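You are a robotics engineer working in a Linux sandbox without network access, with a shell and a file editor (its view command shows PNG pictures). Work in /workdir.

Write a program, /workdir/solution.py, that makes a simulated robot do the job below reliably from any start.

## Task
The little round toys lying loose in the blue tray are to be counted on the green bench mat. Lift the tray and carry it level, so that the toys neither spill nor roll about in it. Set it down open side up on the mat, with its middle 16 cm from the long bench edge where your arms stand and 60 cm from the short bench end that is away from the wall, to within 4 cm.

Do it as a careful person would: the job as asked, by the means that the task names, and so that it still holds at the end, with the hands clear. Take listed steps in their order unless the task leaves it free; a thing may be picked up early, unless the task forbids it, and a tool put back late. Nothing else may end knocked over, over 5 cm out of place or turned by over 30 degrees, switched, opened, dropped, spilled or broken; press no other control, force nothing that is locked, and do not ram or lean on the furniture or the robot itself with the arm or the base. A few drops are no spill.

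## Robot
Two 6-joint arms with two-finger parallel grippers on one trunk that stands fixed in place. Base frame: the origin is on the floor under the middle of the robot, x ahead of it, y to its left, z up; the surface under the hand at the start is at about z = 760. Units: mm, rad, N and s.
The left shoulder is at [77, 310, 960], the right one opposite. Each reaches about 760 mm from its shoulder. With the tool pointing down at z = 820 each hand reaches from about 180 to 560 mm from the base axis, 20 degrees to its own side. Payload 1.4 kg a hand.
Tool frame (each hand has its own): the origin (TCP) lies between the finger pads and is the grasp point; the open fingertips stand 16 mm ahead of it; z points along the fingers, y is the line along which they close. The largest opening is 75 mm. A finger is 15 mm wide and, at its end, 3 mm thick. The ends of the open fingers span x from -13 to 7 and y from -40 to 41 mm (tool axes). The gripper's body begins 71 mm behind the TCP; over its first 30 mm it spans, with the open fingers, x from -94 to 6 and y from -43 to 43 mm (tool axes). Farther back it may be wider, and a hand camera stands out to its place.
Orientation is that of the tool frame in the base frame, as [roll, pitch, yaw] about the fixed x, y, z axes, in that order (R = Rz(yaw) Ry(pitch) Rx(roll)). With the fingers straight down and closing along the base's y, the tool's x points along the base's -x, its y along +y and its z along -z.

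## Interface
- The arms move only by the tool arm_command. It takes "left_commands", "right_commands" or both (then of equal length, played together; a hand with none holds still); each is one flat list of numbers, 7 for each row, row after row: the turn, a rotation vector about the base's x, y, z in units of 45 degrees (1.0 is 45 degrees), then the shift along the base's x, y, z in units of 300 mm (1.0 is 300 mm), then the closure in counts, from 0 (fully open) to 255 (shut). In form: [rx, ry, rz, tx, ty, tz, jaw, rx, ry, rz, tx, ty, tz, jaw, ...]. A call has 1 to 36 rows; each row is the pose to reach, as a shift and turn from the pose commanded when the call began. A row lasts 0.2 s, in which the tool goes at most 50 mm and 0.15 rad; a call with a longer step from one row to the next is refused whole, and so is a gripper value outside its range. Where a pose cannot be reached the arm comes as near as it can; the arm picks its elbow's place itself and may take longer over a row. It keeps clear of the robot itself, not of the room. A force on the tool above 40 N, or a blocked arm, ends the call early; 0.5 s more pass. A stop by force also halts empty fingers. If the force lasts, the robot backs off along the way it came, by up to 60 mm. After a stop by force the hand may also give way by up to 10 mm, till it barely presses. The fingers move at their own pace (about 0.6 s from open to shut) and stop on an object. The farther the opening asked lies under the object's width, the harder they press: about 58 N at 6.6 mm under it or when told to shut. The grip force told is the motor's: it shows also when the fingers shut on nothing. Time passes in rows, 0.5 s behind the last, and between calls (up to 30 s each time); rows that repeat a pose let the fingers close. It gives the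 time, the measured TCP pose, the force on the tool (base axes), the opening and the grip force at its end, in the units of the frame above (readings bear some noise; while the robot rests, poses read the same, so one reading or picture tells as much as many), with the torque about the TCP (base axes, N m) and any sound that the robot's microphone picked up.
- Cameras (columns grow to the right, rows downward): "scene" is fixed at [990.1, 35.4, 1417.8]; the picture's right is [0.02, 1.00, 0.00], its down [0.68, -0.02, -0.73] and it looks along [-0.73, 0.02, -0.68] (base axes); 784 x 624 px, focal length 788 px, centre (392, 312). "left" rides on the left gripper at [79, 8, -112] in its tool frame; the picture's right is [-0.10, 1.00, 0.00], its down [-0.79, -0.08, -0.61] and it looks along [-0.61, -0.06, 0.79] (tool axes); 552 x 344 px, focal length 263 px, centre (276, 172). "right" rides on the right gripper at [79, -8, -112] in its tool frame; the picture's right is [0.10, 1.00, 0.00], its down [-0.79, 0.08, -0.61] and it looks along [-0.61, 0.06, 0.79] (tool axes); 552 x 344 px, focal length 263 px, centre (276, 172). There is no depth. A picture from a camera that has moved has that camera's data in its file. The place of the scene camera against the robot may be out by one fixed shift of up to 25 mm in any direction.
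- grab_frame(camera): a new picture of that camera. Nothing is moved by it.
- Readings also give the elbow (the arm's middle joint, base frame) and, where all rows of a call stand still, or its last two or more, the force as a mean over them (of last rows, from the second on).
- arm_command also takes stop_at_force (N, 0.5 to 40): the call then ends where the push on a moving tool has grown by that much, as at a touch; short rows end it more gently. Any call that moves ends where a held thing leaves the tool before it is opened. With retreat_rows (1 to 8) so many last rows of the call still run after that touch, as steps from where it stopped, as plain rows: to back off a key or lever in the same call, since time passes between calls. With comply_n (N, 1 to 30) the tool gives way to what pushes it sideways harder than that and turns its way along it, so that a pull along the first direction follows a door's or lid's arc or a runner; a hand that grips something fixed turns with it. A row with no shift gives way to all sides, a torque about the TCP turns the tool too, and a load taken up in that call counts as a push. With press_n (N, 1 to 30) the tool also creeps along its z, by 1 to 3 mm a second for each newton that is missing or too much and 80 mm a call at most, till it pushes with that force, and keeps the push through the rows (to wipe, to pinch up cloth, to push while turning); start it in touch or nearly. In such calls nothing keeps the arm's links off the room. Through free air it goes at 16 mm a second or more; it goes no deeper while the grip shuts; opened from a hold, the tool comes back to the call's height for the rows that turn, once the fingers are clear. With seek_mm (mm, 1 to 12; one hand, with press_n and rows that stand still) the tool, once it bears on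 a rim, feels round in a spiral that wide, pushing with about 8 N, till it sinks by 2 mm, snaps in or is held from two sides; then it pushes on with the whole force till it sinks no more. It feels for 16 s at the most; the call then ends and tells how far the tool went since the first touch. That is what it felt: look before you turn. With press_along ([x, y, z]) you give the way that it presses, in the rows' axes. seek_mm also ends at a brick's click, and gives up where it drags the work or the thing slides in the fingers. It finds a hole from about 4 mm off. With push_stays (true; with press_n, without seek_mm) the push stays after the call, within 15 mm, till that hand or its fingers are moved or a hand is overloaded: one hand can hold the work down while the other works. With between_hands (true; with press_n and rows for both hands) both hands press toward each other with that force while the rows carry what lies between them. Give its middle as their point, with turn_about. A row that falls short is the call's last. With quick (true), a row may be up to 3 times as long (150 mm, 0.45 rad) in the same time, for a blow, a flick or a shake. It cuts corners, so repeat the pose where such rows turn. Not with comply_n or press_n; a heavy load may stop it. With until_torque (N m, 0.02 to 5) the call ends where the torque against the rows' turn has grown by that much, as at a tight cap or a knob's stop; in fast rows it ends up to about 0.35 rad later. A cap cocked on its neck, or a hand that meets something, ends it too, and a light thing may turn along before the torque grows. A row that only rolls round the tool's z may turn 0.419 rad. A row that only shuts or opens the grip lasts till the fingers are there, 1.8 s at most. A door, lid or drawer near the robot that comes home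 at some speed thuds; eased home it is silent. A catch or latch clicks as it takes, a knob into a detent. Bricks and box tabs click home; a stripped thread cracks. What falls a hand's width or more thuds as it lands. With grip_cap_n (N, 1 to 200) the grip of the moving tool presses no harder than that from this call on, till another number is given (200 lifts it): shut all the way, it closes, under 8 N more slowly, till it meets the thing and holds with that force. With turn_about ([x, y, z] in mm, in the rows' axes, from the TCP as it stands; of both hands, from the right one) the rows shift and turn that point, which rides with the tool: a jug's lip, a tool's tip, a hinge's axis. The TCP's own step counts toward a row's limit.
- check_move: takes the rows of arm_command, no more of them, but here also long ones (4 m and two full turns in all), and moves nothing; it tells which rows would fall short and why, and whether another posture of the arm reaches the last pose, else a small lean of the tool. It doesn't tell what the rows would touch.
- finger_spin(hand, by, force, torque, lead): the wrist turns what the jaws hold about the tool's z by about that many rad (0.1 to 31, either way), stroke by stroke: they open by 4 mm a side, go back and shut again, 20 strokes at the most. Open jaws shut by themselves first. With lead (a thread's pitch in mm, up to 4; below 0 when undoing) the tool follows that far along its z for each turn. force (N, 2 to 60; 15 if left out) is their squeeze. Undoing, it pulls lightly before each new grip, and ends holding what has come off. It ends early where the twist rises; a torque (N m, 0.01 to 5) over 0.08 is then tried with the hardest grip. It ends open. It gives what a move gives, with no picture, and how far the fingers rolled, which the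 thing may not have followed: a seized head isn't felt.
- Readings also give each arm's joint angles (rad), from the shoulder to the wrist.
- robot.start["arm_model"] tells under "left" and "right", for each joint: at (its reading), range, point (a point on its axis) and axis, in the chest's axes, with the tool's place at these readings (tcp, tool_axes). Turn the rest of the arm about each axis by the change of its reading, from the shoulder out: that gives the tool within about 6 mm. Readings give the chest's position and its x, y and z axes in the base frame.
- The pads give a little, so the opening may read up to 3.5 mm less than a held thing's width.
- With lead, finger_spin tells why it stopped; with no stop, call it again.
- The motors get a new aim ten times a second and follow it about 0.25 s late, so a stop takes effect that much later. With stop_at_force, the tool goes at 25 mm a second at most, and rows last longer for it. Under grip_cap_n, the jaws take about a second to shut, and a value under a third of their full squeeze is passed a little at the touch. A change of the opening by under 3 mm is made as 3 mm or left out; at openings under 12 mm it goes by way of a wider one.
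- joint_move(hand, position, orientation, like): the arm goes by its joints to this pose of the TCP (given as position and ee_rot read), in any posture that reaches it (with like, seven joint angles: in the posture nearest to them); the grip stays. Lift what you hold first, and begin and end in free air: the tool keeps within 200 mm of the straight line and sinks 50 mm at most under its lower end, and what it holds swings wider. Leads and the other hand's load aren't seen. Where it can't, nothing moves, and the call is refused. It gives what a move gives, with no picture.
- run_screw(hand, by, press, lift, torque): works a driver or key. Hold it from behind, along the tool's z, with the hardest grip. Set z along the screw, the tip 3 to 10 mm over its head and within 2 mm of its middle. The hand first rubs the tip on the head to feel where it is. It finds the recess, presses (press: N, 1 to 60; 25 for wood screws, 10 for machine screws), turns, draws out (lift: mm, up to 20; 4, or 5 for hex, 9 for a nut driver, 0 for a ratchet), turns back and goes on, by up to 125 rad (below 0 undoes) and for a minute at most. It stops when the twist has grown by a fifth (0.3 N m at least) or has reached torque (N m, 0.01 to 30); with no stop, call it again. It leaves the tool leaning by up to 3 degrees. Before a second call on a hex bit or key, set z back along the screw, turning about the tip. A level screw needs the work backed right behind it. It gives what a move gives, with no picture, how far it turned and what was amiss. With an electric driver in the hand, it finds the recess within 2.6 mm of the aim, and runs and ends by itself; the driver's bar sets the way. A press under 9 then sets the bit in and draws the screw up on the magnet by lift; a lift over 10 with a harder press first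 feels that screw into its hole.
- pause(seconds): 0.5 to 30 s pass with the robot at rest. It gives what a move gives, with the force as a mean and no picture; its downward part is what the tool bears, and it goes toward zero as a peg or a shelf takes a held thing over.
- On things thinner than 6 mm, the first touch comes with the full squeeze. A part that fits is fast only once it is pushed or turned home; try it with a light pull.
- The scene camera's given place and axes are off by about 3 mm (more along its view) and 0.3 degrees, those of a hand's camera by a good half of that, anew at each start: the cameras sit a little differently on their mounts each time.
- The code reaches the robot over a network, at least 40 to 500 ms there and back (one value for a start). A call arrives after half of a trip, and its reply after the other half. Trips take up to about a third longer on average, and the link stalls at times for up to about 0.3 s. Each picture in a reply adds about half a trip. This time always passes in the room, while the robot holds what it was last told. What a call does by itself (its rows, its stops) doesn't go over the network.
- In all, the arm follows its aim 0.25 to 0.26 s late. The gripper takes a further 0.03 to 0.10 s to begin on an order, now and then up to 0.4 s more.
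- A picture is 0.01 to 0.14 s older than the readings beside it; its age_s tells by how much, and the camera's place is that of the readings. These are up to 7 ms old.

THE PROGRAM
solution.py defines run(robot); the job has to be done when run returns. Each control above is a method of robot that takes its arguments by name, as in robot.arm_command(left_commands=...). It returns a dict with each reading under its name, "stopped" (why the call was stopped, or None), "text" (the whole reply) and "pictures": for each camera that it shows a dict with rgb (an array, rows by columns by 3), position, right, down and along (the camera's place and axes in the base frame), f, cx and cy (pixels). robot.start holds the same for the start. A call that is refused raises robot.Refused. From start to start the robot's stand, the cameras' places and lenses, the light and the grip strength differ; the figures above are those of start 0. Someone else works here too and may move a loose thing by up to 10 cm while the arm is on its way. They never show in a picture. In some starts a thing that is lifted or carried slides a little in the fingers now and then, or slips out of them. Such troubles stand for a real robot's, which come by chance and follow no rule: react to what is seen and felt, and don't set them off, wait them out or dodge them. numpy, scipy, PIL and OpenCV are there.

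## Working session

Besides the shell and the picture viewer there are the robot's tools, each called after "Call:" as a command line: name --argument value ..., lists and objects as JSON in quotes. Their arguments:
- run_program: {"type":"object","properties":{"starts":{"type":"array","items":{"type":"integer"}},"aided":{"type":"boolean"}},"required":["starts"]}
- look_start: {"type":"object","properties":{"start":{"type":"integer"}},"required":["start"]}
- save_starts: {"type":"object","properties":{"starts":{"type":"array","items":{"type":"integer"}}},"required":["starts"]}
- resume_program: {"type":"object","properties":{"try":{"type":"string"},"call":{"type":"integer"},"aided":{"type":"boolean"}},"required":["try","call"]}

Start 0 reads:
time: 0.0
left_position: [271.9, 448.2, 991.6]
left_ee_rot: [3.133, -0.002, -3.14]
left_force: [0.0, 0.1, -0.7]
left_wrist_torque: [-0.01, -0.01, -0.02]
left_finger_gap: 75.0
left_grip_force: 0.0
left_joint angles: [-0.52, 0.086, 0.0, 1.689, 1.363, 1.58, -0.518]
left_elbow: [96.8, 320.9, 1223.0]
right_position: [290.5, -163.9, 1002.2]
right_ee_rot: [3.133, 0.002, 3.142]
right_force: [-0.4, -0.4, -0.4]
right_wrist_torque: [0.01, 0.01, 0.02]
right_finger_gap: 75.0
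right_grip_force: 0.2
right_joint angles: [0.456, 0.127, 0.0, 1.6, 1.408, 1.564, 0.456]
right_elbow: [108.1, -276.1, 1221.8]
chest position: [0.1, -0.2, 960.0]
chest axes: [[1.0, 0.0, 0.0], [0.0, 1.0, 0.0], [0.0, 0.0, 1.0]]
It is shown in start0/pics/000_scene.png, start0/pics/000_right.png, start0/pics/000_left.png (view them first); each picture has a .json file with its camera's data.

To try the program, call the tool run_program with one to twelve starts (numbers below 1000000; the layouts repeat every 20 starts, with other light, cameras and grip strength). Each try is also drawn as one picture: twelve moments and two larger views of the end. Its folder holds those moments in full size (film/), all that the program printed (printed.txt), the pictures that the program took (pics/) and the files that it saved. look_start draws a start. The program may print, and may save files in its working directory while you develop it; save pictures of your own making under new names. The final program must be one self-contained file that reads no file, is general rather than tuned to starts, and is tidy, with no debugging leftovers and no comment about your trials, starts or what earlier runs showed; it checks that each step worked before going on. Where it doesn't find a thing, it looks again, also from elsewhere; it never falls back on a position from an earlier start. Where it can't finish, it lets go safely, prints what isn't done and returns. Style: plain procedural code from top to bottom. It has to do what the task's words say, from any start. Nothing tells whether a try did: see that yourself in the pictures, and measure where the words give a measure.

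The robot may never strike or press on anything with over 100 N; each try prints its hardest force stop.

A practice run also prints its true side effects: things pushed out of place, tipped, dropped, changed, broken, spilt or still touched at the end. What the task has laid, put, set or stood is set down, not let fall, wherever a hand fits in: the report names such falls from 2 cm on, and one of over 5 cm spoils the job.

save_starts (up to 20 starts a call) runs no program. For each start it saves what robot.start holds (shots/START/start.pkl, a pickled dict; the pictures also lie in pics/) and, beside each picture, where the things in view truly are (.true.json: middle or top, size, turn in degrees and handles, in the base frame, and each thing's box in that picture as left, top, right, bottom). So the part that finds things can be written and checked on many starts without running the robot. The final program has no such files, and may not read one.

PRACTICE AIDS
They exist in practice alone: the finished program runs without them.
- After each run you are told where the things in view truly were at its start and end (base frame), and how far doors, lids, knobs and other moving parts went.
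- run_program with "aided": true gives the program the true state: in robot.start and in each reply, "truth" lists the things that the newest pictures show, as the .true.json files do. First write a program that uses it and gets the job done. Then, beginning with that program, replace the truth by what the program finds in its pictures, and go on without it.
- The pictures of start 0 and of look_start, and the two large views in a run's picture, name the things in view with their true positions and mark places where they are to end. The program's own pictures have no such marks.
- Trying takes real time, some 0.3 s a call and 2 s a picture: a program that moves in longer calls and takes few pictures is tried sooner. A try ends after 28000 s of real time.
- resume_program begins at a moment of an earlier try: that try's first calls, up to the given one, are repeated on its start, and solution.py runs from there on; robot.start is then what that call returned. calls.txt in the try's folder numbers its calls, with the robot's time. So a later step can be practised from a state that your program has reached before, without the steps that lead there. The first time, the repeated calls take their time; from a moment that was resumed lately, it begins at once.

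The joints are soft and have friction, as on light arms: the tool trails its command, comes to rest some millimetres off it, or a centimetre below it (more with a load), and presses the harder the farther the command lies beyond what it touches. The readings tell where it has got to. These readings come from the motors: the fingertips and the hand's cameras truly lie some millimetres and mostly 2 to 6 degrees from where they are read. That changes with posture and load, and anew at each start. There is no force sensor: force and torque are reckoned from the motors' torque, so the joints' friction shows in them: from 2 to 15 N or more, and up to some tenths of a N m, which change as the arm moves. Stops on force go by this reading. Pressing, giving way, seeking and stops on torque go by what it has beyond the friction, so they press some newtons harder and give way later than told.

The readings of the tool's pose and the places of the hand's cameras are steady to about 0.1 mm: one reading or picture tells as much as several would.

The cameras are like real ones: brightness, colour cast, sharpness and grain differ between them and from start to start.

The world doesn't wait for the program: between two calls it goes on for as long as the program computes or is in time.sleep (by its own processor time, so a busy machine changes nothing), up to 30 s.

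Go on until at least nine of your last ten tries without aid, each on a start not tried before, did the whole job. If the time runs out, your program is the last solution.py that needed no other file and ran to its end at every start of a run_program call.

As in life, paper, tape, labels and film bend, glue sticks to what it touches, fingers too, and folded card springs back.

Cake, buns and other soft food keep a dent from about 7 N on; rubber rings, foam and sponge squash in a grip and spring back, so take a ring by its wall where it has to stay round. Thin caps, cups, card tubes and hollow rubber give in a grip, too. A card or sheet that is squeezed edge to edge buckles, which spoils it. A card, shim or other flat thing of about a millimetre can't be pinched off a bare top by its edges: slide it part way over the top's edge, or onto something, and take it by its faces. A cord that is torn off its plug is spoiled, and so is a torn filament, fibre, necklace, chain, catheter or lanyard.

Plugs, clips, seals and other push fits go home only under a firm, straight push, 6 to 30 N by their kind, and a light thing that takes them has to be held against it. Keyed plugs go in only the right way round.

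```bash
cd /workdir; ls -laR . | head -50; for f in start0/pics/*.json; do echo $f; cat $f; echo; done; nproc; python3 -c "import cv2,scipy,numpy;print(cv2.__version__,scipy.__version__,numpy.__version__)"
```

```text
.:
total 16
drwxr-xr-x  4 agent agent 4096 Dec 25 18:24 .
drwxr-xr-x 22 root  root  4096 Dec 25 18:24 ..
drwxr-xr-x  2 agent agent 4096 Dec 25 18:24 pics
drwxr-xr-x  3 agent agent 4096 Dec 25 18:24 start0

./pics:
total 8
drwxr-xr-x 2 agent agent 4096 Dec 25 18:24 .
drwxr-xr-x 4 agent agent 4096 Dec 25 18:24 ..

./start0:
total 12
drwxr-xr-x 3 agent agent 4096 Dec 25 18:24 .
drwxr-xr-x 4 agent agent 4096 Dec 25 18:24 ..
drwxr-xr-x 2 agent agent 4096 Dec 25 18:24 pics

./start0/pics:
total 1072
drwxr-xr-x 2 agent agent   4096 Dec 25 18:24 .
drwxr-xr-x 3 agent agent   4096 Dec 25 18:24 ..
-rw-r--r-- 1 agent agent    197 Jan  1  1970 000_left.json
-rw-r--r-- 1 agent agent 254810 Jan  1  1970 000_left.png
-rw-r--r-- 1 agent agent    197 Jan  1  1970 000_right.json
-rw-r--r-- 1 agent agent 265448 Jan  1  1970 000_right.png
-rw-r--r-- 1 agent agent    192 Jan  1  1970 000_scene.json
-rw-r--r-- 1 agent agent 551064 Jan  1  1970 000_scene.png
start0/pics/000_left.json
{"position": [192.9, 454.4, 1104.5], "right": [0.0954, 0.9954, 0.0096], "down": [0.7879, -0.0814, 0.6105], "along": [0.6084, -0.0507, -0.7921], "f": 262.8, "cx": 276.0, "cy": 172.0, "age_s": 0.025}
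start0/pics/000_right.json
{"position": [211.7, -172.5, 1114.1], "right": [-0.0978, 0.9952, 0.0089], "down": [0.7855, 0.0717, 0.6147], "along": [0.6111, 0.0671, -0.7887], "f": 262.8, "cx": 276.0, "cy": 172.0, "age_s": 0.046}
start0/pics/000_scene.json
{"position": [990.1, 35.4, 1417.8], "right": [0.0241, 0.9997, 0.0], "down": [0.6823, -0.0165, -0.7309], "along": [-0.7307, 0.0176, -0.6825], "f": 787.5, "cx": 392.0, "cy": 312.0, "age_s": 0.1}
2
4.12.0 1.16.1 2.3.5
```

View /workdir/start0/pics/000_scene.png

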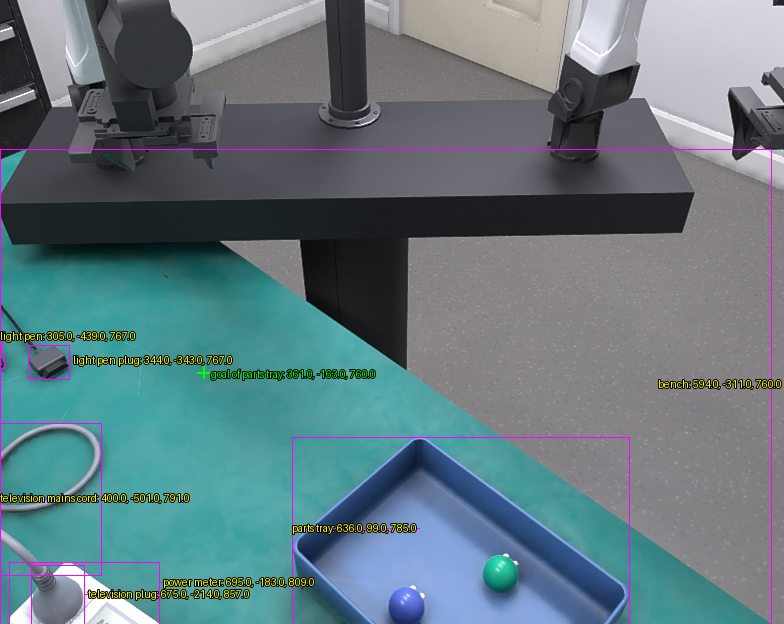

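View /workdir/start0/pics/000_right.png

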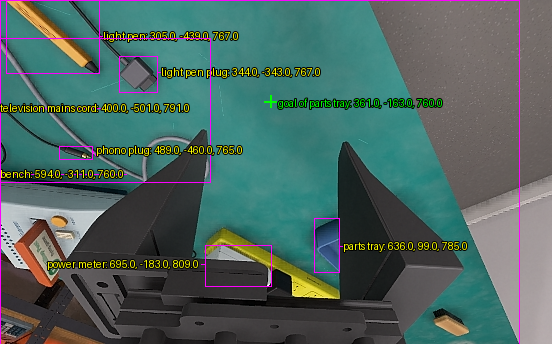

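View /workdir/start0/pics/000_left.png

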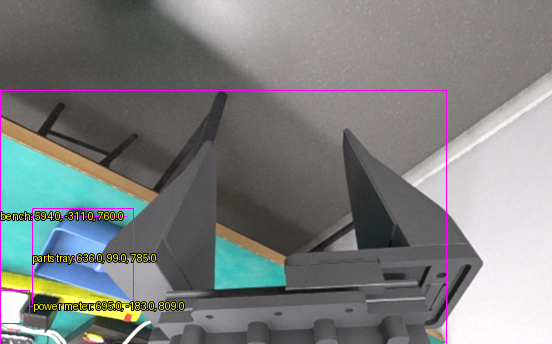

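Call:
save_starts --starts '[0,1,2,3,4,5,6,7,8,9,10,11,12,13,14,15,16,17,18,19]'

```text
shots/0: start.pkl, pics/000_scene.true.json, pics/000_right.true.json, pics/000_left.true.json
shots/1: start.pkl, pics/000_scene.true.json, pics/000_right.true.json, pics/000_left.true.json
shots/2: start.pkl, pics/000_scene.true.json, pics/000_right.true.json, pics/000_left.true.json
shots/3: start.pkl, pics/000_scene.true.json, pics/000_right.true.json, pics/000_left.true.json
shots/4: start.pkl, pics/000_scene.true.json, pics/000_right.true.json, pics/000_left.true.json
shots/5: start.pkl, pics/000_scene.true.json, pics/000_right.true.json, pics/000_left.true.json
shots/6: start.pkl, pics/000_scene.true.json, pics/000_right.true.json, pics/000_left.true.json
shots/7: start.pkl, pics/000_scene.true.json, pics/000_right.true.json, pics/000_left.true.json
shots/8: start.pkl, pics/000_scene.true.json, pics/000_right.true.json, pics/000_left.true.json
shots/9: start.pkl, pics/000_scene.true.json, pics/000_right.true.json, pics/000_left.true.json
shots/10: start.pkl, pics/000_scene.true.json, pics/000_right.true.json, pics/000_left.true.json
shots/11: start.pkl, pics/000_scene.true.json, pics/000_right.true.json, pics/000_left.true.json
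shots/12: start.pkl, pics/000_scene.true.json, pics/000_right.true.json, pics/000_left.true.json
shots/13: start.pkl, pics/000_scene.true.json, pics/000_right.true.json, pics/000_left.true.json
shots/14: start.pkl, pics/000_scene.true.json, pics/000_right.true.json, pics/000_left.true.json
shots/15: start.pkl, pics/000_scene.true.json, pics/000_right.true.json, pics/000_left.true.json
shots/16: start.pkl, pics/000_scene.true.json, pics/000_right.true.json, pics/000_left.true.json
shots/17: start.pkl, pics/000_scene.true.json, pics/000_right.true.json, pics/000_left.true.json
shots/18: start.pkl, pics/000_scene.true.json, pics/000_right.true.json, pics/000_left.true.json
shots/19: start.pkl, pics/000_scene.true.json, pics/000_right.true.json, pics/000_left.true.json
```

Call:
look_start --start 1

```text
time: 0.0
left_position: [246.4, 480.8, 993.5]
left_ee_rot: [3.131, -0.006, -3.137]
left_force: [-0.3, 0.3, 0.8]
left_wrist_torque: [-0.01, 0.0, 0.03]
left_finger_gap: 74.9
left_grip_force: 0.1
left_joint angles: [-0.658, 0.077, 0.0, 1.693, 1.37, 1.583, -0.654]
left_elbow: [92.1, 325.0, 1223.0]
right_position: [321.8, -88.9, 966.8]
right_ee_rot: [-3.14, 0.005, -3.136]
right_force: [-0.4, 0.0, 0.3]
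right_wrist_torque: [-0.02, -0.02, -0.01]
right_finger_gap: 74.9
right_grip_force: 0.0
right_joint angles: [0.606, 0.384, 0.0, 1.419, 1.337, 1.574, 0.6]
right_elbow: [158.0, -232.0, 1205.1]
chest position: [0.2, -0.1, 960.2]
chest axes: [[1.0, 0.0002, 0.0], [-0.0002, 1.0, 0.0], [0.0, 0.0, 1.0]]
pictures: runs/002_start1/pics/000_scene.png, runs/002_start1/pics/000_right.png, runs/002_start1/pics/000_left.png
```

```bash
cd /workdir; ls shots/0 shots/0/pics; cat shots/0/pics/000_scene.true.json; echo; cat shots/0/pics/000_right.true.json; echo; python3 -c "
import pickle
d=pickle.load(open('shots/0/start.pkl','rb'))
for k,v in d.items():
    if k=='pictures':
        for c,p in v.items(): print(c,{a:(b if a!='rgb' else b.shape) for a,b in p.items()})
    else: print(k,repr(v))
"
```

```text
shots/0:
pics
start.pkl

shots/0/pics:
000_left.json
000_left.png
000_left.true.json
000_right.json
000_right.png
000_right.true.json
000_scene.json
000_scene.png
000_scene.true.json
{"time_s": 0.0, "things": [{"name": "parts tray", "centre": [636.0, 99.0, 785.0], "size": [170.0, 240.0, 50.0], "yaw": -45.0, "tilt": 0, "foot_top_z": [760.0, 810.0], "box": [292, 437, 629, 624]}, {"name": "bench", "top": [594.0, -311.0, 760.0], "size": [1260.0, 820.0], "yaw": -135.0, "box": [0, 149, 771, 624]}, {"name": "light pen plug", "centre": [344.0, -343.0, 767.0], "size": [34.0, 14.0, 44.0], "yaw": -45.0, "tilt": 90, "foot_top_z": [760.0, 774.0], "box": [28, 345, 69, 379]}, {"name": "light pen", "centre": [305.0, -439.0, 767.0], "size": [130.0, 14.0, 14.0], "yaw": -135.0, "tilt": 0, "foot_top_z": [760.0, 774.0], "box": [0, 355, 4, 368]}, {"name": "television mains cord", "centre": [400.0, -501.0, 791.0], "corners": [[286.0, -885.0, 859.0], [675.0, -214.0, 890.0], [472.0, -254.0, 763.0], [176.0, -754.0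, 763.0]], "top_z": 915.0, "box": [0, 423, 101, 575]}, {"name": "television plug", "centre": [675.0, -214.0, 857.0], "size": [37.0, 37.0, 66.0], "yaw": -123.0, "tilt": 0, "foot_top_z": [824.0, 890.0], "box": [31, 565, 84, 624]}, {"name": "phono plug", "centre": [489.0, -460.0, 765.0], "size": [46.0, 10.0, 10.0], "yaw": 74.0, "tilt": 0, "foot_top_z": [760.0, 770.0]}, {"name": "power meter", "centre": [695.0, -183.0, 809.0], "size": [127.0, 60.0, 59.0], "yaw": -123.0, "tilt": 0, "foot_top_z": [780.0, 839.0], "box": [9, 562, 159, 624]}]}
{"time_s": 0.0, "things": [{"name": "parts tray", "centre": [636.0, 99.0, 785.0], "size": [170.0, 240.0, 50.0], "yaw": -45.0, "tilt": 0, "foot_top_z": [760.0, 810.0], "box": [314, 218, 339, 272]}, {"name": "bench", "top": [594.0, -311.0, 760.0], "size": [1260.0, 820.0], "yaw": -135.0, "box": [0, 0, 519, 344]}, {"name": "light pen plug", "centre": [344.0, -343.0, 767.0], "size": [34.0, 14.0, 44.0], "yaw": -45.0, "tilt": 90, "foot_top_z": [760.0, 774.0], "box": [119, 56, 157, 92]}, {"name": "light pen", "centre": [305.0, -439.0, 767.0], "size": [130.0, 14.0, 14.0], "yaw": -135.0, "tilt": 0, "foot_top_z": [760.0, 774.0], "box": [6, 0, 99, 73]}, {"name": "television mains cord", "centre": [400.0, -501.0, 791.0], "corners": [[286.0, -885.0, 859.0], [675.0, -214.0, 890.0], [472.0, -254.0, 763.0], [176.0, -754.0, 763.0]], "top_z": 915.0, "box": [0, 38, 210, 182]}, {"name": "television plug", "centre": [675.0, -214.0, 857.0], "size": [37.0, 37.0, 66.0], "yaw": -123.0, "tilt": 0, "foot_top_z": [824.0, 890.0]}, {"name": "phono plug", "centre": [489.0, -460.0, 765.0], "size": [46.0, 10.0, 10.0], "yaw": 74.0, "tilt": 0, "foot_top_z": [760.0, 770.0], "box": [59, 146, 92, 159]}, {"name": "power meter", "centre": [695.0, -183.0, 809.0], "size": [127.0, 60.0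, 59.0], "yaw": -123.0, "tilt": 0, "foot_top_z": [780.0, 839.0], "box": [205, 245, 271, 286]}]}
stopped None
text 'time: 0.0\nleft_position: [271.9, 448.2, 991.6]\nleft_ee_rot: [3.133, -0.002, -3.14]\nleft_force: [0.0, 0.1, -0.7]\nleft_wrist_torque: [-0.01, -0.01, -0.02]\nleft_finger_gap: 75.0\nleft_grip_force: 0.0\nleft_joint angles: [-0.52, 0.086, 0.0, 1.689, 1.363, 1.58, -0.518]\nleft_elbow: [96.8, 320.9, 1223.0]\nright_position: [290.5, -163.9, 1002.2]\nright_ee_rot: [3.133, 0.002, 3.142]\nright_force: [-0.4, -0.4, -0.4]\nright_wrist_torque: [0.01, 0.01, 0.02]\nright_finger_gap: 75.0\nright_grip_force: 0.2\nright_joint angles: [0.456, 0.127, 0.0, 1.6, 1.408, 1.564, 0.456]\nright_elbow: [108.1, -276.1, 1221.8]\nchest position: [0.1, -0.2, 960.0]\nchest axes: [[1.0, 0.0, 0.0], [0.0, 1.0, 0.0], [0.0, 0.0, 1.0]]'
time 0.0
left_position [271.9, 448.2, 991.6]
left_ee_rot [3.133, -0.002, -3.14]
left_force [0.0, 0.1, -0.7]
left_wrist_torque [-0.01, -0.01, -0.02]
left_finger_gap 75.0
left_grip_force 0.0
left_joint angles [-0.52, 0.086, 0.0, 1.689, 1.363, 1.58, -0.518]
left_elbow [96.8, 320.9, 1223.0]
right_position [290.5, -163.9, 1002.2]
right_ee_rot [3.133, 0.002, 3.142]
right_force [-0.4, -0.4, -0.4]
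right_wrist_torque [0.01, 0.01, 0.02]
right_finger_gap 75.0
right_grip_force 0.2
right_joint angles [0.456, 0.127, 0.0, 1.6, 1.408, 1.564, 0.456]
right_elbow [108.1, -276.1, 1221.8]
chest position [0.1, -0.2, 960.0]
chest axes [[1.0, 0.0, 0.0], [0.0, 1.0, 0.0], [0.0, 0.0, 1.0]]
scene {'position': array([ 990.1,   35.4, 1417.8]), 'right': array([0.0241, 0.9997, 0.    ]), 'down': array([ 0.6823, -0.0165, -0.7309]), 'along': array([-0.7307,  0.0176, -0.6825]), 'f': 787.5, 'cx': 392.0, 'cy': 312.0, 'age_s': 0.1, 'rgb': (624, 784, 3)}
right {'position': array([ 211.7, -172.5, 1114.1]), 'right': array([-0.0978,  0.9952,  0.0089]), 'down': array([0.7855, 0.0717, 0.6147]), 'along': array([ 0.6111,  0.0671, -0.7887]), 'f': 262.8, 'cx': 276.0, 'cy': 172.0, 'age_s': 0.046, 'rgb': (344, 552, 3)}
left {'position': array([ 192.9,  454.4, 1104.5]), 'right': array([0.0954, 0.9954, 0.0096]), 'down': array([ 0.7879, -0.0814,  0.6105]), 'along': array([ 0.6084, -0.0507, -0.7921]), 'f': 262.8, 'cx': 276.0, 'cy': 172.0, 'age_s': 0.025, 'rgb': (344, 552, 3)}
arm_model {'left': {'at': [-0.52081, 0.08604, 0.0, 1.68948, 1.36258, 1.5797, -0.51889], 'range': [[-2.58309, 3.01942], [-1.53589, 2.05949], [0.0, 0.0], [0.03491, 3.05433], [-1.53589, 1.53589], [0.03491, 3.10669], [-2.05949, 2.05949]], 'point': [[60.0, 300.0, -40.9], [77.4, 309.9, 0.0], [77.4, 309.9, 0.0], [97.0, 321.2, 263.0], [315.7, 446.7, 272.0], [350.2, 466.5, 198.1], [315.9, 447.2, 162.7]], 'axis': [[0.0, 0.0, -1.0], [-0.4976, 0.8674, 0.0], [0.0, 0.0, 0.0], [-0.4976, 0.8674, 0.0], [-0.4976, 0.8674, 0.0], [0.8674, 0.4976, 0.0035], [0.0014, -0.0095, 1.0]], 'slides': [False, False, False, False, False, False, False], 'tcp': [271.7, 448.3, 31.7], 'tool_axes': [[-1.0, -0.002, 0.0014], [-0.002, 1.0, 0.0095], [-0.0014, 0.0095, -1.0]]}, 'right':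 {'at': [0.45605, 0.12793, 0.0, 1.60012, 1.40796, 1.56347, 0.45588], 'range': [[-2.58309, 3.01942], [-1.53589, 2.05949], [0.0, 0.0], [0.03491, 3.05433], [-1.53589, 1.53589], [0.03491, 3.10669], [-2.05949, 2.05949]], 'point': [[60.0, -300.0, -40.9], [77.9, -291.2, 0.0], [77.9, -291.2, 0.0], [108.2, -276.3, 261.8], [333.8, -165.6, 282.8], [369.7, -148.1, 209.0], [334.3, -165.1, 173.5]], 'axis': [[0.0, 0.0, 1.0], [-0.4405, 0.8978, 0.0], [0.0, 0.0, 0.0], [-0.4405, 0.8978, 0.0], [-0.4405, 0.8978, 0.0], [-0.8978, -0.4405, -0.0057], [0.0018, 0.0091, -1.0]], 'slides': [False, False, False, False, False, False, False], 'tcp': [290.5, -164.0, 42.4], 'tool_axes': [[-1.0, -0.0002, -0.0018], [-0.0002, 1.0, 0.0091], [0.0018, 0.0091, -1.0]]}}
```

```bash
cd /workdir; mkdir -p my; cat > my/montage.py <<'E'
import cv2,numpy as np,sys
def mont(files,cols,scale,out,labels=None):
    ims=[]
    for i,f in enumerate(files):
        im=cv2.imread(f) if isinstance(f,str) else f
        im=cv2.resize(im,None,fx=scale,fy=scale,interpolation=cv2.INTER_AREA)
        if labels: cv2.putText(im,str(labels[i]),(5,20),0,0.7,(0,255,255),2)
        ims.append(im)
    h=max(i.shape[0] for i in ims);w=max(i.shape[1] for i in ims)
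    rows=(len(ims)+cols-1)//cols
    M=np.zeros((rows*h,cols*w,3),np.uint8)
    for i,im in enumerate(ims):
        M[i//cols*h:i//cols*h+im.shape[0],i%cols*w:i%cols*w+im.shape[1]]=im
    cv2.imwrite(out,M)
if __name__=='__main__':
    mont([f'shots/{i}/pics/000_scene.png' for i in range(20)],5,0.5,'my/scenes.png',list(range(20)))
    mont([f'shots/{i}/pics/000_right.png' for i in range(20)],4,0.8,'my/rights.png',list(range(20)))
    mont([f'shots/{i}/pics/000_left.png' for i in range(20)],4,0.8,'my/lefts.png',list(range(20)))
E
python3 my/montage.py
```

```text
(no output)
```

View /workdir/my/scenes.png

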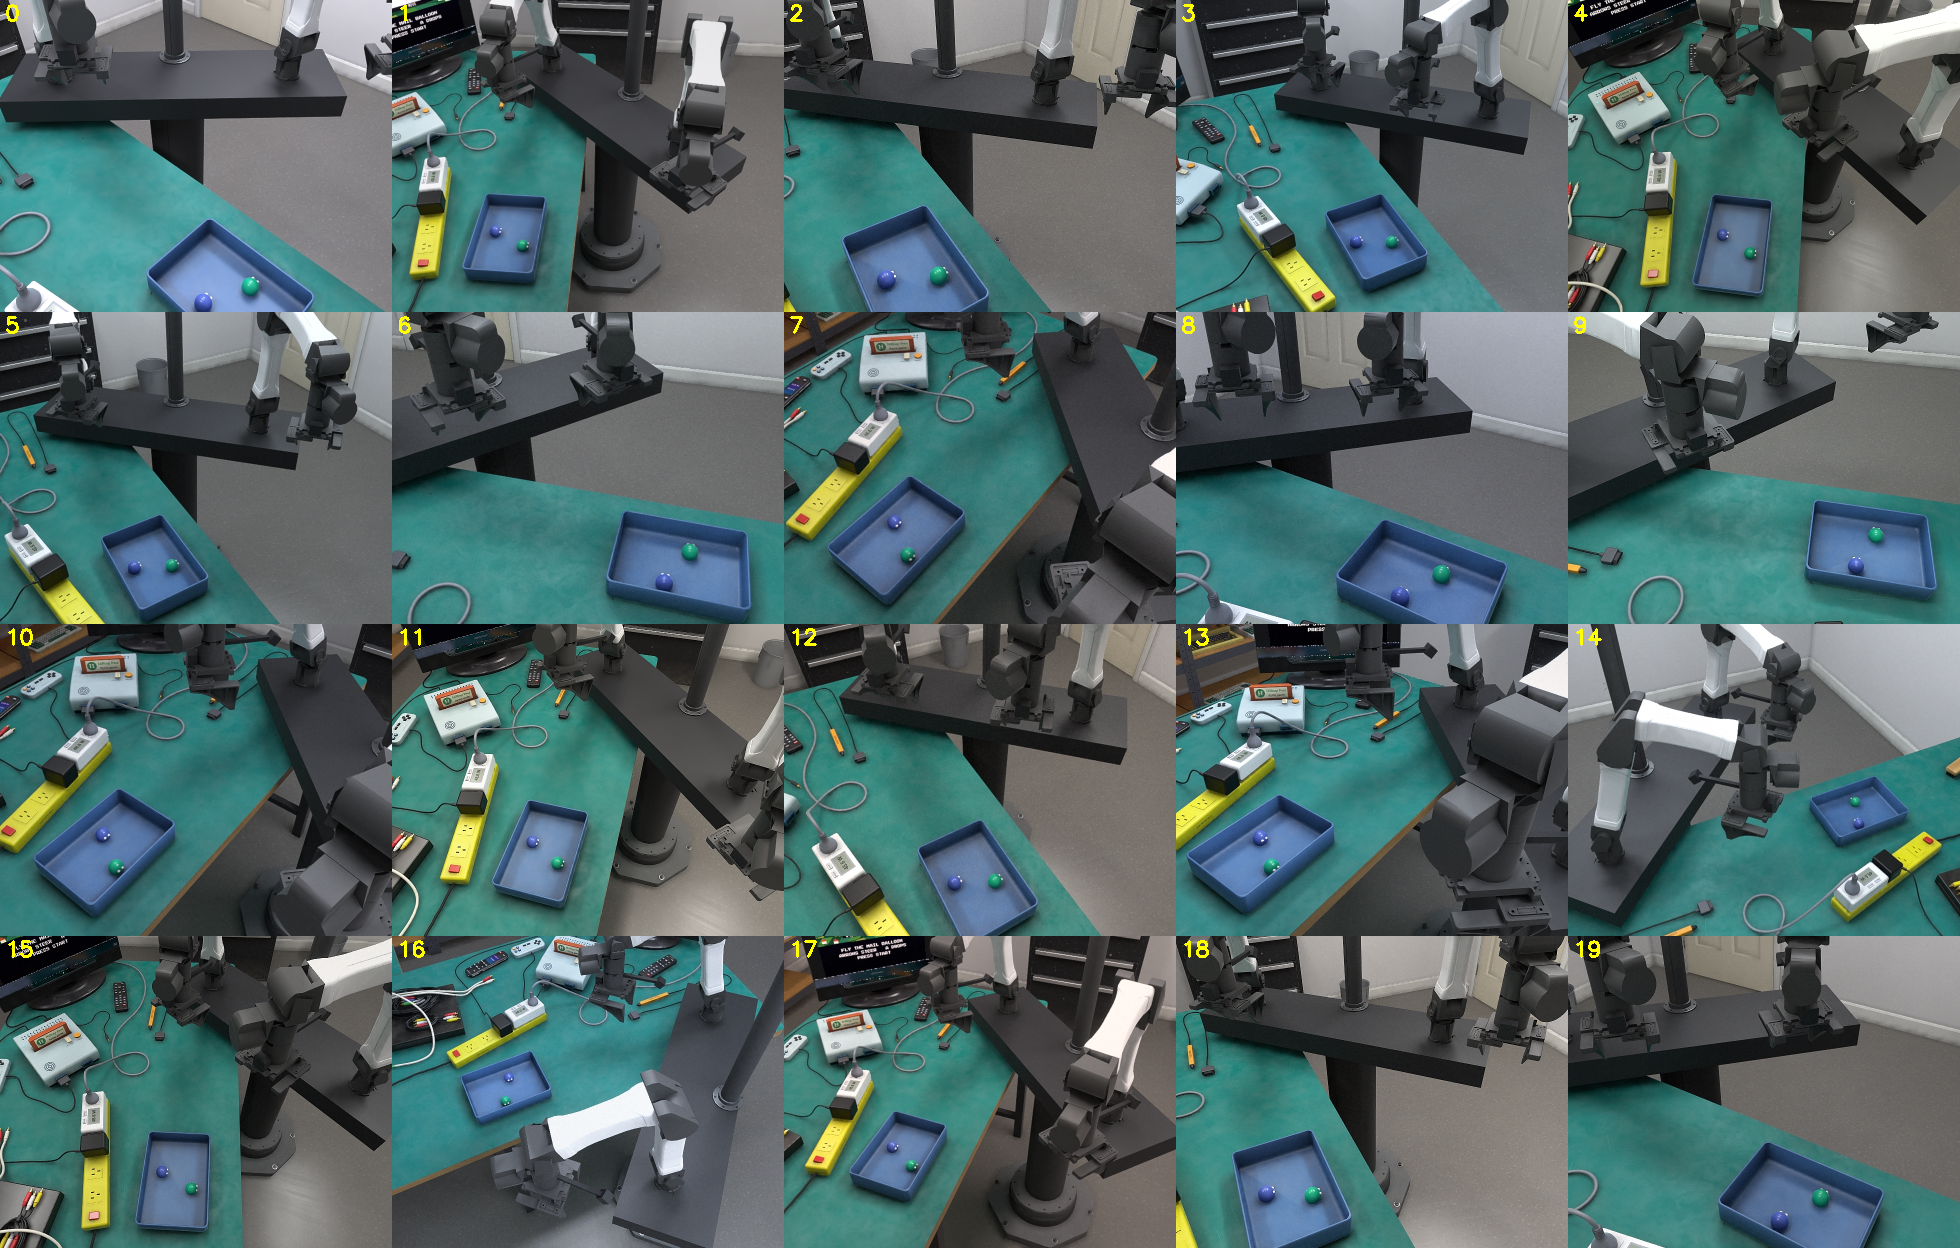

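```bash
cd /workdir; cat > my/truth.py <<'E'
import json,pickle,numpy as np
for i in range(20):
    th={}
    for c in ['scene','right','left']:
        for t in json.load(open(f'shots/{i}/pics/000_{c}.true.json'))['things']: th[t['name']]=t
    d=pickle.load(open(f'shots/{i}/start.pkl','rb'))
    b=th['bench'];t=th['parts tray']
    a=np.radians(b['yaw']);u=np.array([np.cos(a),np.sin(a)]);v=np.array([-u[1],u[0]])
    rel=np.array(t['centre'][:2])-b['top'][:2]
    o=-np.array(b['top'][:2])
    print(i,'bench',b['top'],b['size'],b['yaw'],'tray',t['centre'],t['size'],t['yaw'],'rel',np.round([rel@u,rel@v]),'robot',np.round([o@u,o@v]),'L',d['left_position'],'R',d['right_position'],'cam',d['pictures']['scene']['position'],d['pictures']['scene']['f'],d['pictures']['right']['f'])
    if i in(1,7,16,14):
        for n,t in th.items():
            p=t.get('centre',t.get('top'));rel=np.array(p[:2])-b['top'][:2]
            print('    ',n,p,np.round([rel@u,rel@v]),t.get('size'),t.get('yaw'),t.get('foot_top_z'))
E
python3 my/truth.py
```

```text
0 bench [594.0, -311.0, 760.0] [1260.0, 820.0] -135.0 tray [636.0, 99.0, 785.0] [170.0, 240.0, 50.0] -45.0 rel [-320. -260.] robot [ 200. -640.] L [271.9, 448.2, 991.6] R [290.5, -163.9, 1002.2] cam [ 990.1   35.4 1417.8] 787.5 262.8
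1 bench [523.0, -240.0, 760.0] [1260.0, 820.0] -135.0 tray [566.0, 170.0, 785.0] [170.0, 240.0, 50.0] -45.0 rel [-320. -260.] robot [ 200. -540.] L [246.4, 480.8, 993.5] R [321.8, -88.9, 966.8] cam [ 845.   820.5 1692.1] 857.2 262.8
     parts tray [566.0, 170.0, 785.0] [-320. -260.] [170.0, 240.0, 50.0] -45.0 [760.0, 810.0]
     bench [523.0, -240.0, 760.0] [0. 0.] [1260.0, 820.0] -135.0 None
     light pen plug [274.0, -272.0, 767.0] [ 199. -153.] [34.0, 14.0, 44.0] -45.0 [760.0, 774.0]
     television plug [605.0, -143.0, 857.0] [-127.  -11.] [37.0, 37.0, 66.0] -123.0 [824.0, 890.0]
     power meter [624.0, -112.0, 809.0] [-162.  -19.] [127.0, 60.0, 59.0] -123.0 [780.0, 839.0]
     meter reset key [644.0, -118.0, 840.0] [-172.   -1.] None None None
     light pen [234.0, -368.0, 767.0] [ 295. -114.] [130.0, 14.0, 14.0] -135.0 [760.0, 774.0]
     meter mode key [657.0, -98.0, 840.0] [-195.   -6.] None None None
     phono plug [418.0, -389.0, 765.0] [180.  31.] [46.0, 10.0, 10.0] 74.0 [760.0, 770.0]
     television mains cord [329.0, -430.0, 791.0] [272.  -3.] None None None
     power adapter [673.0, -31.0, 811.0] [-254.  -42.] [48.0, 64.0, 62.0] -123.0 [780.0, 842.0]
     toy blob [580.0, 127.0, 777.0] [-300. -219.] [32.0, 32.0, 26.0] -135.0 [764.0, 790.0]
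     console reset button [508.0, -402.0, 831.0] [125. 104.] None None None
     console power switch [540.0, -403.0, 832.0] [103. 127.] None None None
     gamepad plug [627.0, -296.0, 791.0] [-34. 113.] [34.0, 14.0, 44.0] 179.0 [784.0, 798.0]
     power board [685.0, -19.0, 777.0] [-271.  -42.] [360.0, 62.0, 34.0] -123.0 [760.0, 794.0]Traceback (most recent call last):
  File "/workdir/my/truth.py", line 7, in <module>
    b=th['bench'];t=th['parts tray']
      ~~^^^^^^^^^
KeyError: 'bench'
```

View /workdir/my/rights.png

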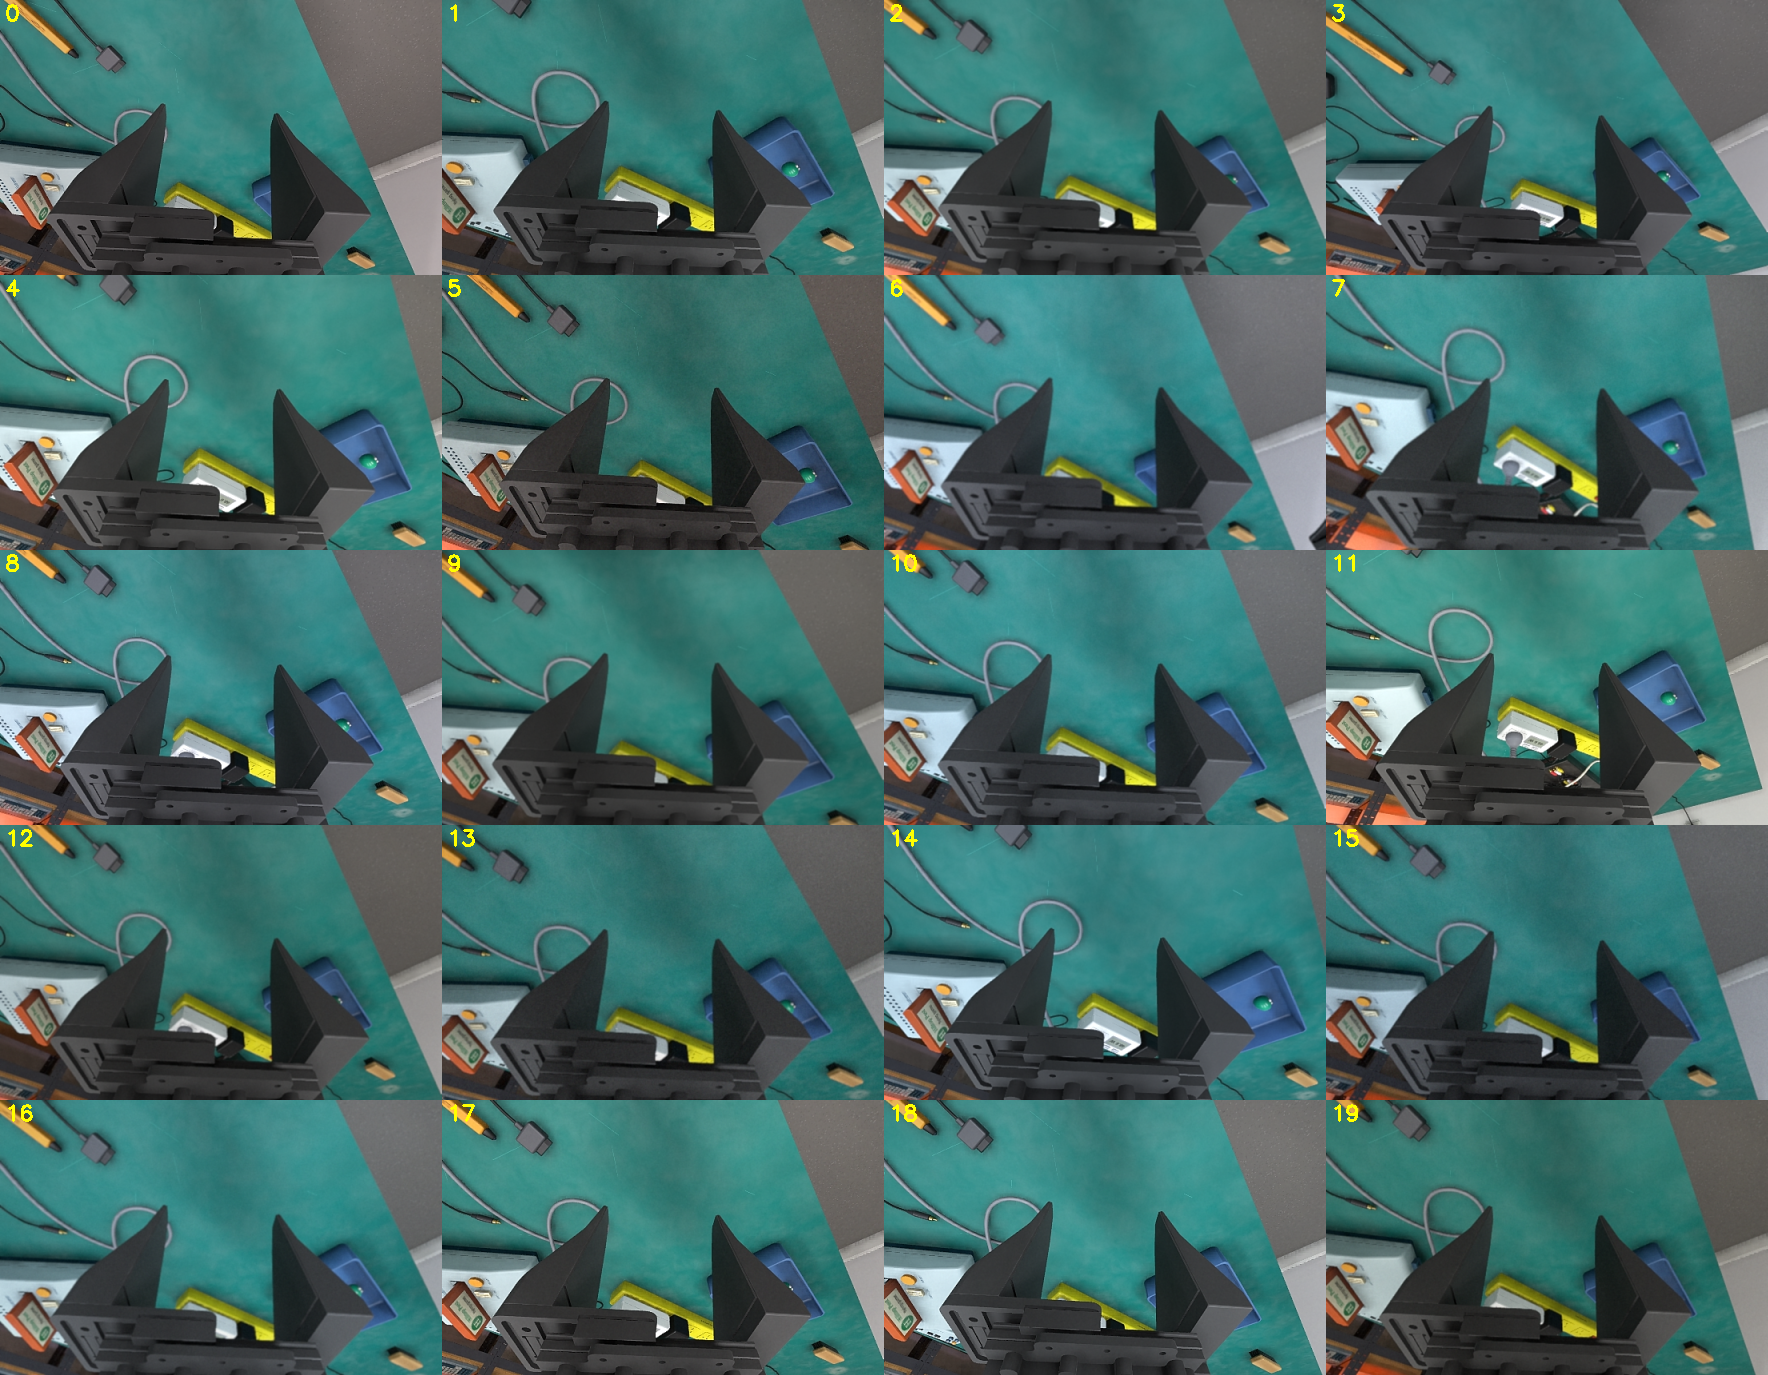

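View /workdir/runs/002_start1/pics/000_scene.png

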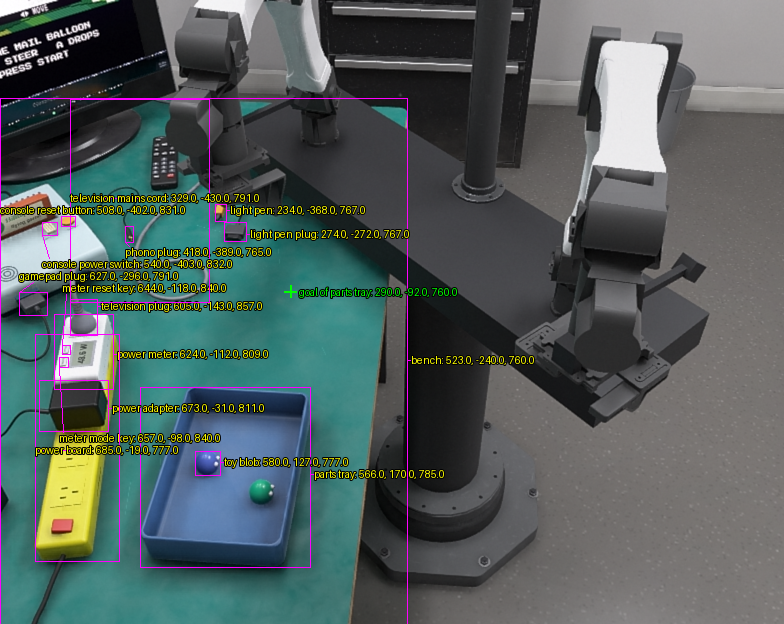

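```bash
cd /workdir; cat > my/truth.py <<'E'
import json,pickle,numpy as np
def things(i):
    th={}
    for c in ['scene','right','left']:
        for t in json.load(open(f'shots/{i}/pics/000_{c}.true.json'))['things']: th[t['name']]=t
    return th
if __name__=='__main__':
  allt={}
  for i in range(20):
    th=things(i)
    d=pickle.load(open(f'shots/{i}/start.pkl','rb'))
    b=th.get('bench');t=th['parts tray']
    print(i,'bench',b and (b['top'],b['yaw']),'tray',t['centre'],t['yaw'],'L',d['left_position'],'R',d['right_position'],'cam',d['pictures']['scene']['position'],d['pictures']['scene']['f'])
    a=np.radians(t['yaw']-90);u=np.array([np.cos(a),np.sin(a)]);v=np.array([-u[1],u[0]])
    for n,x in th.items():
        p=x.get('centre',x.get('top'));rel=np.array(p[:2])-t['centre'][:2]
        allt.setdefault(n,[]).append((i,round(rel@u-320),round(rel@v-260),p[2],x.get('size'),x.get('foot_top_z')))
  for n,l in allt.items(): print(n,l[0][3:],[x[1:3] for x in l][:8])
E
python3 my/truth.py
python3 -c "
import pickle,numpy as np
d=pickle.load(open('shots/1/start.pkl','rb'));p=d['pictures']['scene']
def bp(x,y,z):
    r=p['along']+p['right']*(x-p['cx'])/p['f']+p['down']*(y-p['cy'])/p['f']
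    return p['position']+r*(z-p['position'][2])/r[2]
u=np.array([-1,-1,0])/2**.5;v=np.array([1,-1,0])/2**.5
for q in [(407,108),(350,623),(385,275),(360,106),(291,292)]:
    P=bp(*q,760)-[523,-240,760];print(q,P@u,P@v)
"

```

```text
0 bench ([594.0, -311.0, 760.0], -135.0) tray [636.0, 99.0, 785.0] -45.0 L [271.9, 448.2, 991.6] R [290.5, -163.9, 1002.2] cam [ 990.1   35.4 1417.8] 787.5
1 bench ([523.0, -240.0, 760.0], -135.0) tray [566.0, 170.0, 785.0] -45.0 L [246.4, 480.8, 993.5] R [321.8, -88.9, 966.8] cam [ 845.   820.5 1692.1] 857.2
2 bench None tray [601.0, 134.0, 785.0] -45.0 L [262.2, 465.7, 964.8] R [303.7, -134.8, 965.8] cam [ 980.6  348.8 1327.8] 762.6
3 bench ([594.0, -311.0, 760.0], -135.0) tray [636.0, 99.0, 785.0] -45.0 L [310.5, 126.2, 966.5] R [285.4, -171.3, 1010.8] cam [1317.2  323.3 1576.1] 857.2
4 bench ([523.0, -240.0, 760.0], -135.0) tray [566.0, 170.0, 785.0] -45.0 L [285.1, 172.4, 1020.6] R [307.1, -127.3, 966.7] cam [ 680.1  425.  1578. ] 617.1
5 bench ([559.0, -276.0, 760.0], -135.0) tray [601.0, 134.0, 785.0] -45.0 L [261.3, 464.7, 964.9] R [303.5, -136.8, 967.0] cam [1235.3  419.4 1569.5] 857.2
6 bench ([594.0, -311.0, 760.0], -135.0) tray [636.0, 99.0, 785.0] -45.0 L [311.3, 119.1, 966.9] R [291.2, -161.8, 991.2] cam [ 971.9 -301.  1429.6] 857.2
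7 bench ([523.0, -240.0, 760.0], -135.0) tray [566.0, 170.0, 785.0] -45.0 L [246.7, 480.1, 1002.1] R [309.3, -122.8, 995.0] cam [ 431.9  659.5 1546.1] 838.6
8 bench ([559.0, -276.0, 760.0], -135.0) tray [601.0, 134.0, 785.0] -45.0 L [298.5, 148.4, 966.6] R [310.9, -119.4, 996.8] cam [1081.   -75.3 1334.5] 857.2
9 bench None tray [566.0, 170.0, 785.0] -45.0 L [246.8, 480.3, 999.5] R [266.8, -60.4, 967.1] cam [ 792.  -237.7 1451.7] 750.4
10 bench ([559.0, -276.0, 760.0], -135.0) tray [601.0, 134.0, 785.0] -45.0 L [261.5, 465.0, 996.3] R [314.4, -111.9, 966.8] cam [ 478.8  675.4 1505.6] 856.7
11 bench ([523.0, -240.0, 760.0], -135.0) tray [566.0, 170.0, 785.0] -45.0 L [246.8, 480.7, 964.0] R [310.2, -120.4, 992.3] cam [ 658.3  534.7 1540.1] 666.6
12 bench ([559.0, -276.0, 760.0], -135.0) tray [601.0, 134.0, 785.0] -45.0 L [291.0, 162.2, 986.8] R [306.0, -130.0, 1014.1] cam [ 930.2  227.3 1493.7] 703.5
13 bench ([559.0, -276.0, 760.0], -135.0) tray [601.0, 134.0, 785.0] -45.0 L [261.2, 464.1, 965.3] R [318.0, -96.3, 966.7] cam [ 492.3  766.2 1389.1] 857.2
14 bench ([559.0, -276.0, 760.0], -135.0) tray [601.0, 134.0, 785.0] -45.0 L [301.5, 144.0, 966.4] R [350.5, -180.8, 966.2] cam [ 624.6 -795.8 1715.5] 857.2
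15 bench ([559.0, -276.0, 760.0], -135.0) tray [601.0, 134.0, 785.0] -45.0 L [293.7, 158.7, 1003.4] R [297.8, -148.4, 965.8] cam [ 744.5  379.7 1565.2] 620.2
16 bench ([559.0, -276.0, 760.0], -135.0) tray [601.0, 134.0, 785.0] -45.0 L [261.1, 464.5, 966.2] R [305.8, -130.4, 966.4] cam [ 104.7  754.2 1891.5] 857.2
17 bench ([559.0, -276.0, 760.0], -135.0) tray [601.0, 134.0, 785.0] -45.0 L [261.4, 464.3, 964.4] R [304.7, -133.4, 966.5] cam [ 712.9  918.3 1675. ] 857.2
18 bench None tray [601.0, 134.0, 785.0] -45.0 L [260.8, 463.6, 964.5] R [308.6, -124.7, 966.6] cam [ 936.1  421.  1352. ] 725.8
19 bench ([559.0, -276.0, 760.0], -135.0) tray [601.0, 134.0, 785.0] -45.0 L [348.2, 184.7, 967.1] R [309.0, -124.5, 966.5] cam [1045.1  -59.5 1400.5] 857.2
parts tray (785.0, [170.0, 240.0, 50.0], [760.0, 810.0]) [(-320, -260), (-320, -260), (-320, -260), (-320, -260), (-320, -260), (-320, -260), (-320, -260), (-320, -260)]
bench (760.0, [1260.0, 820.0], None) [(0, 0), (0, 0), (0, 0), (0, 0), (0, 0), (0, 0), (0, 0), (0, 0)]
light pen plug (767.0, [34.0, 14.0, 44.0], [760.0, 774.0]) [(199, -154), (199, -154), (199, -154), (199, -154), (199, -154), (199, -154), (199, -154), (199, -154)]
light pen (767.0, [130.0, 14.0, 14.0], [760.0, 774.0]) [(294, -114), (295, -114), (294, -114), (294, -114), (295, -114), (294, -114), (294, -114), (295, -114)]
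television mains cord (791.0, None, None) [(271, -3), (272, -3), (272, -3), (271, -3), (272, -3), (272, -3), (271, -3), (273, -3)]
television plug (857.0, [37.0, 37.0, 66.0], [824.0, 890.0]) [(-126, -11), (-126, -11), (-126, -11), (-126, -11), (-127, -12), (-126, -11), (-126, -11), (-126, -11)]
phono plug (765.0, [46.0, 10.0, 10.0], [760.0, 770.0]) [(179, 31), (180, 31), (180, 31), (179, 31), (180, 31), (180, 31), (179, 31), (180, 31)]
power meter (809.0, [127.0, 60.0, 59.0], [780.0, 839.0]) [(-162, -19), (-162, -20), (-162, -19), (-162, -20), (-162, -19), (-162, -19), (-161, -19), (-162, -19)]
meter reset key (840.0, None, None) [(-172, -1), (-172, -1), (-173, -1), (-172, -1), (-173, -1), (-172, -1), (-173, -1), (-173, -1)]
meter mode key (840.0, None, None) [(-195, -6), (-195, -6), (-196, -6), (-195, -6), (-195, -6), (-196, -6), (-195, -6), (-196, -6)]
power adapter (811.0, [48.0, 64.0, 62.0], [780.0, 842.0]) [(-254, -42), (-254, -43), (-254, -42), (-254, -43), (-254, -42), (-254, -42), (-254, -42), (-254, -43)]
toy blob (777.0, [32.0, 32.0, 26.0], [764.0, 790.0]) [(-299, -220), (-300, -220), (-301, -220), (-299, -220), (-300, -220), (-301, -220), (-299, -220), (-300, -220)]
console reset button (831.0, None, None) [(125, 103), (124, 103), (125, 103), (124, 103), (125, 103), (124, 103), (125, 103), (124, 103)]
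console power switch (832.0, None, None) [(104, 127), (102, 127), (104, 127), (102, 127), (104, 127), (102, 127), (104, 127), (102, 127)]
gamepad plug (791.0, [34.0, 14.0, 44.0], [784.0, 798.0]) [(-34, 113), (-34, 113), (-34, 113), (-35, 113), (-34, 113), (-35, 113), (-35, 113), (-35, 113)]
power board (777.0, [360.0, 62.0, 34.0], [760.0, 794.0]) [(-271, -42), (-271, -42), (-272, -42)]
light pen cord (763.0, None, None) [(456, -141), (456, -141)]
television remote power key (779.0, None, None) [(340, -3)]
(407, 108) 637.5577222986902 -434.55130725781567
(350, 623) -513.2956723816742 -439.64576221045235
(385, 275) 95.7114905433951 -431.1263818780413
(360, 106) 638.4571075340053 -334.4292856332943
(291, 292) 42.424200972295715 -282.2220758196943
```

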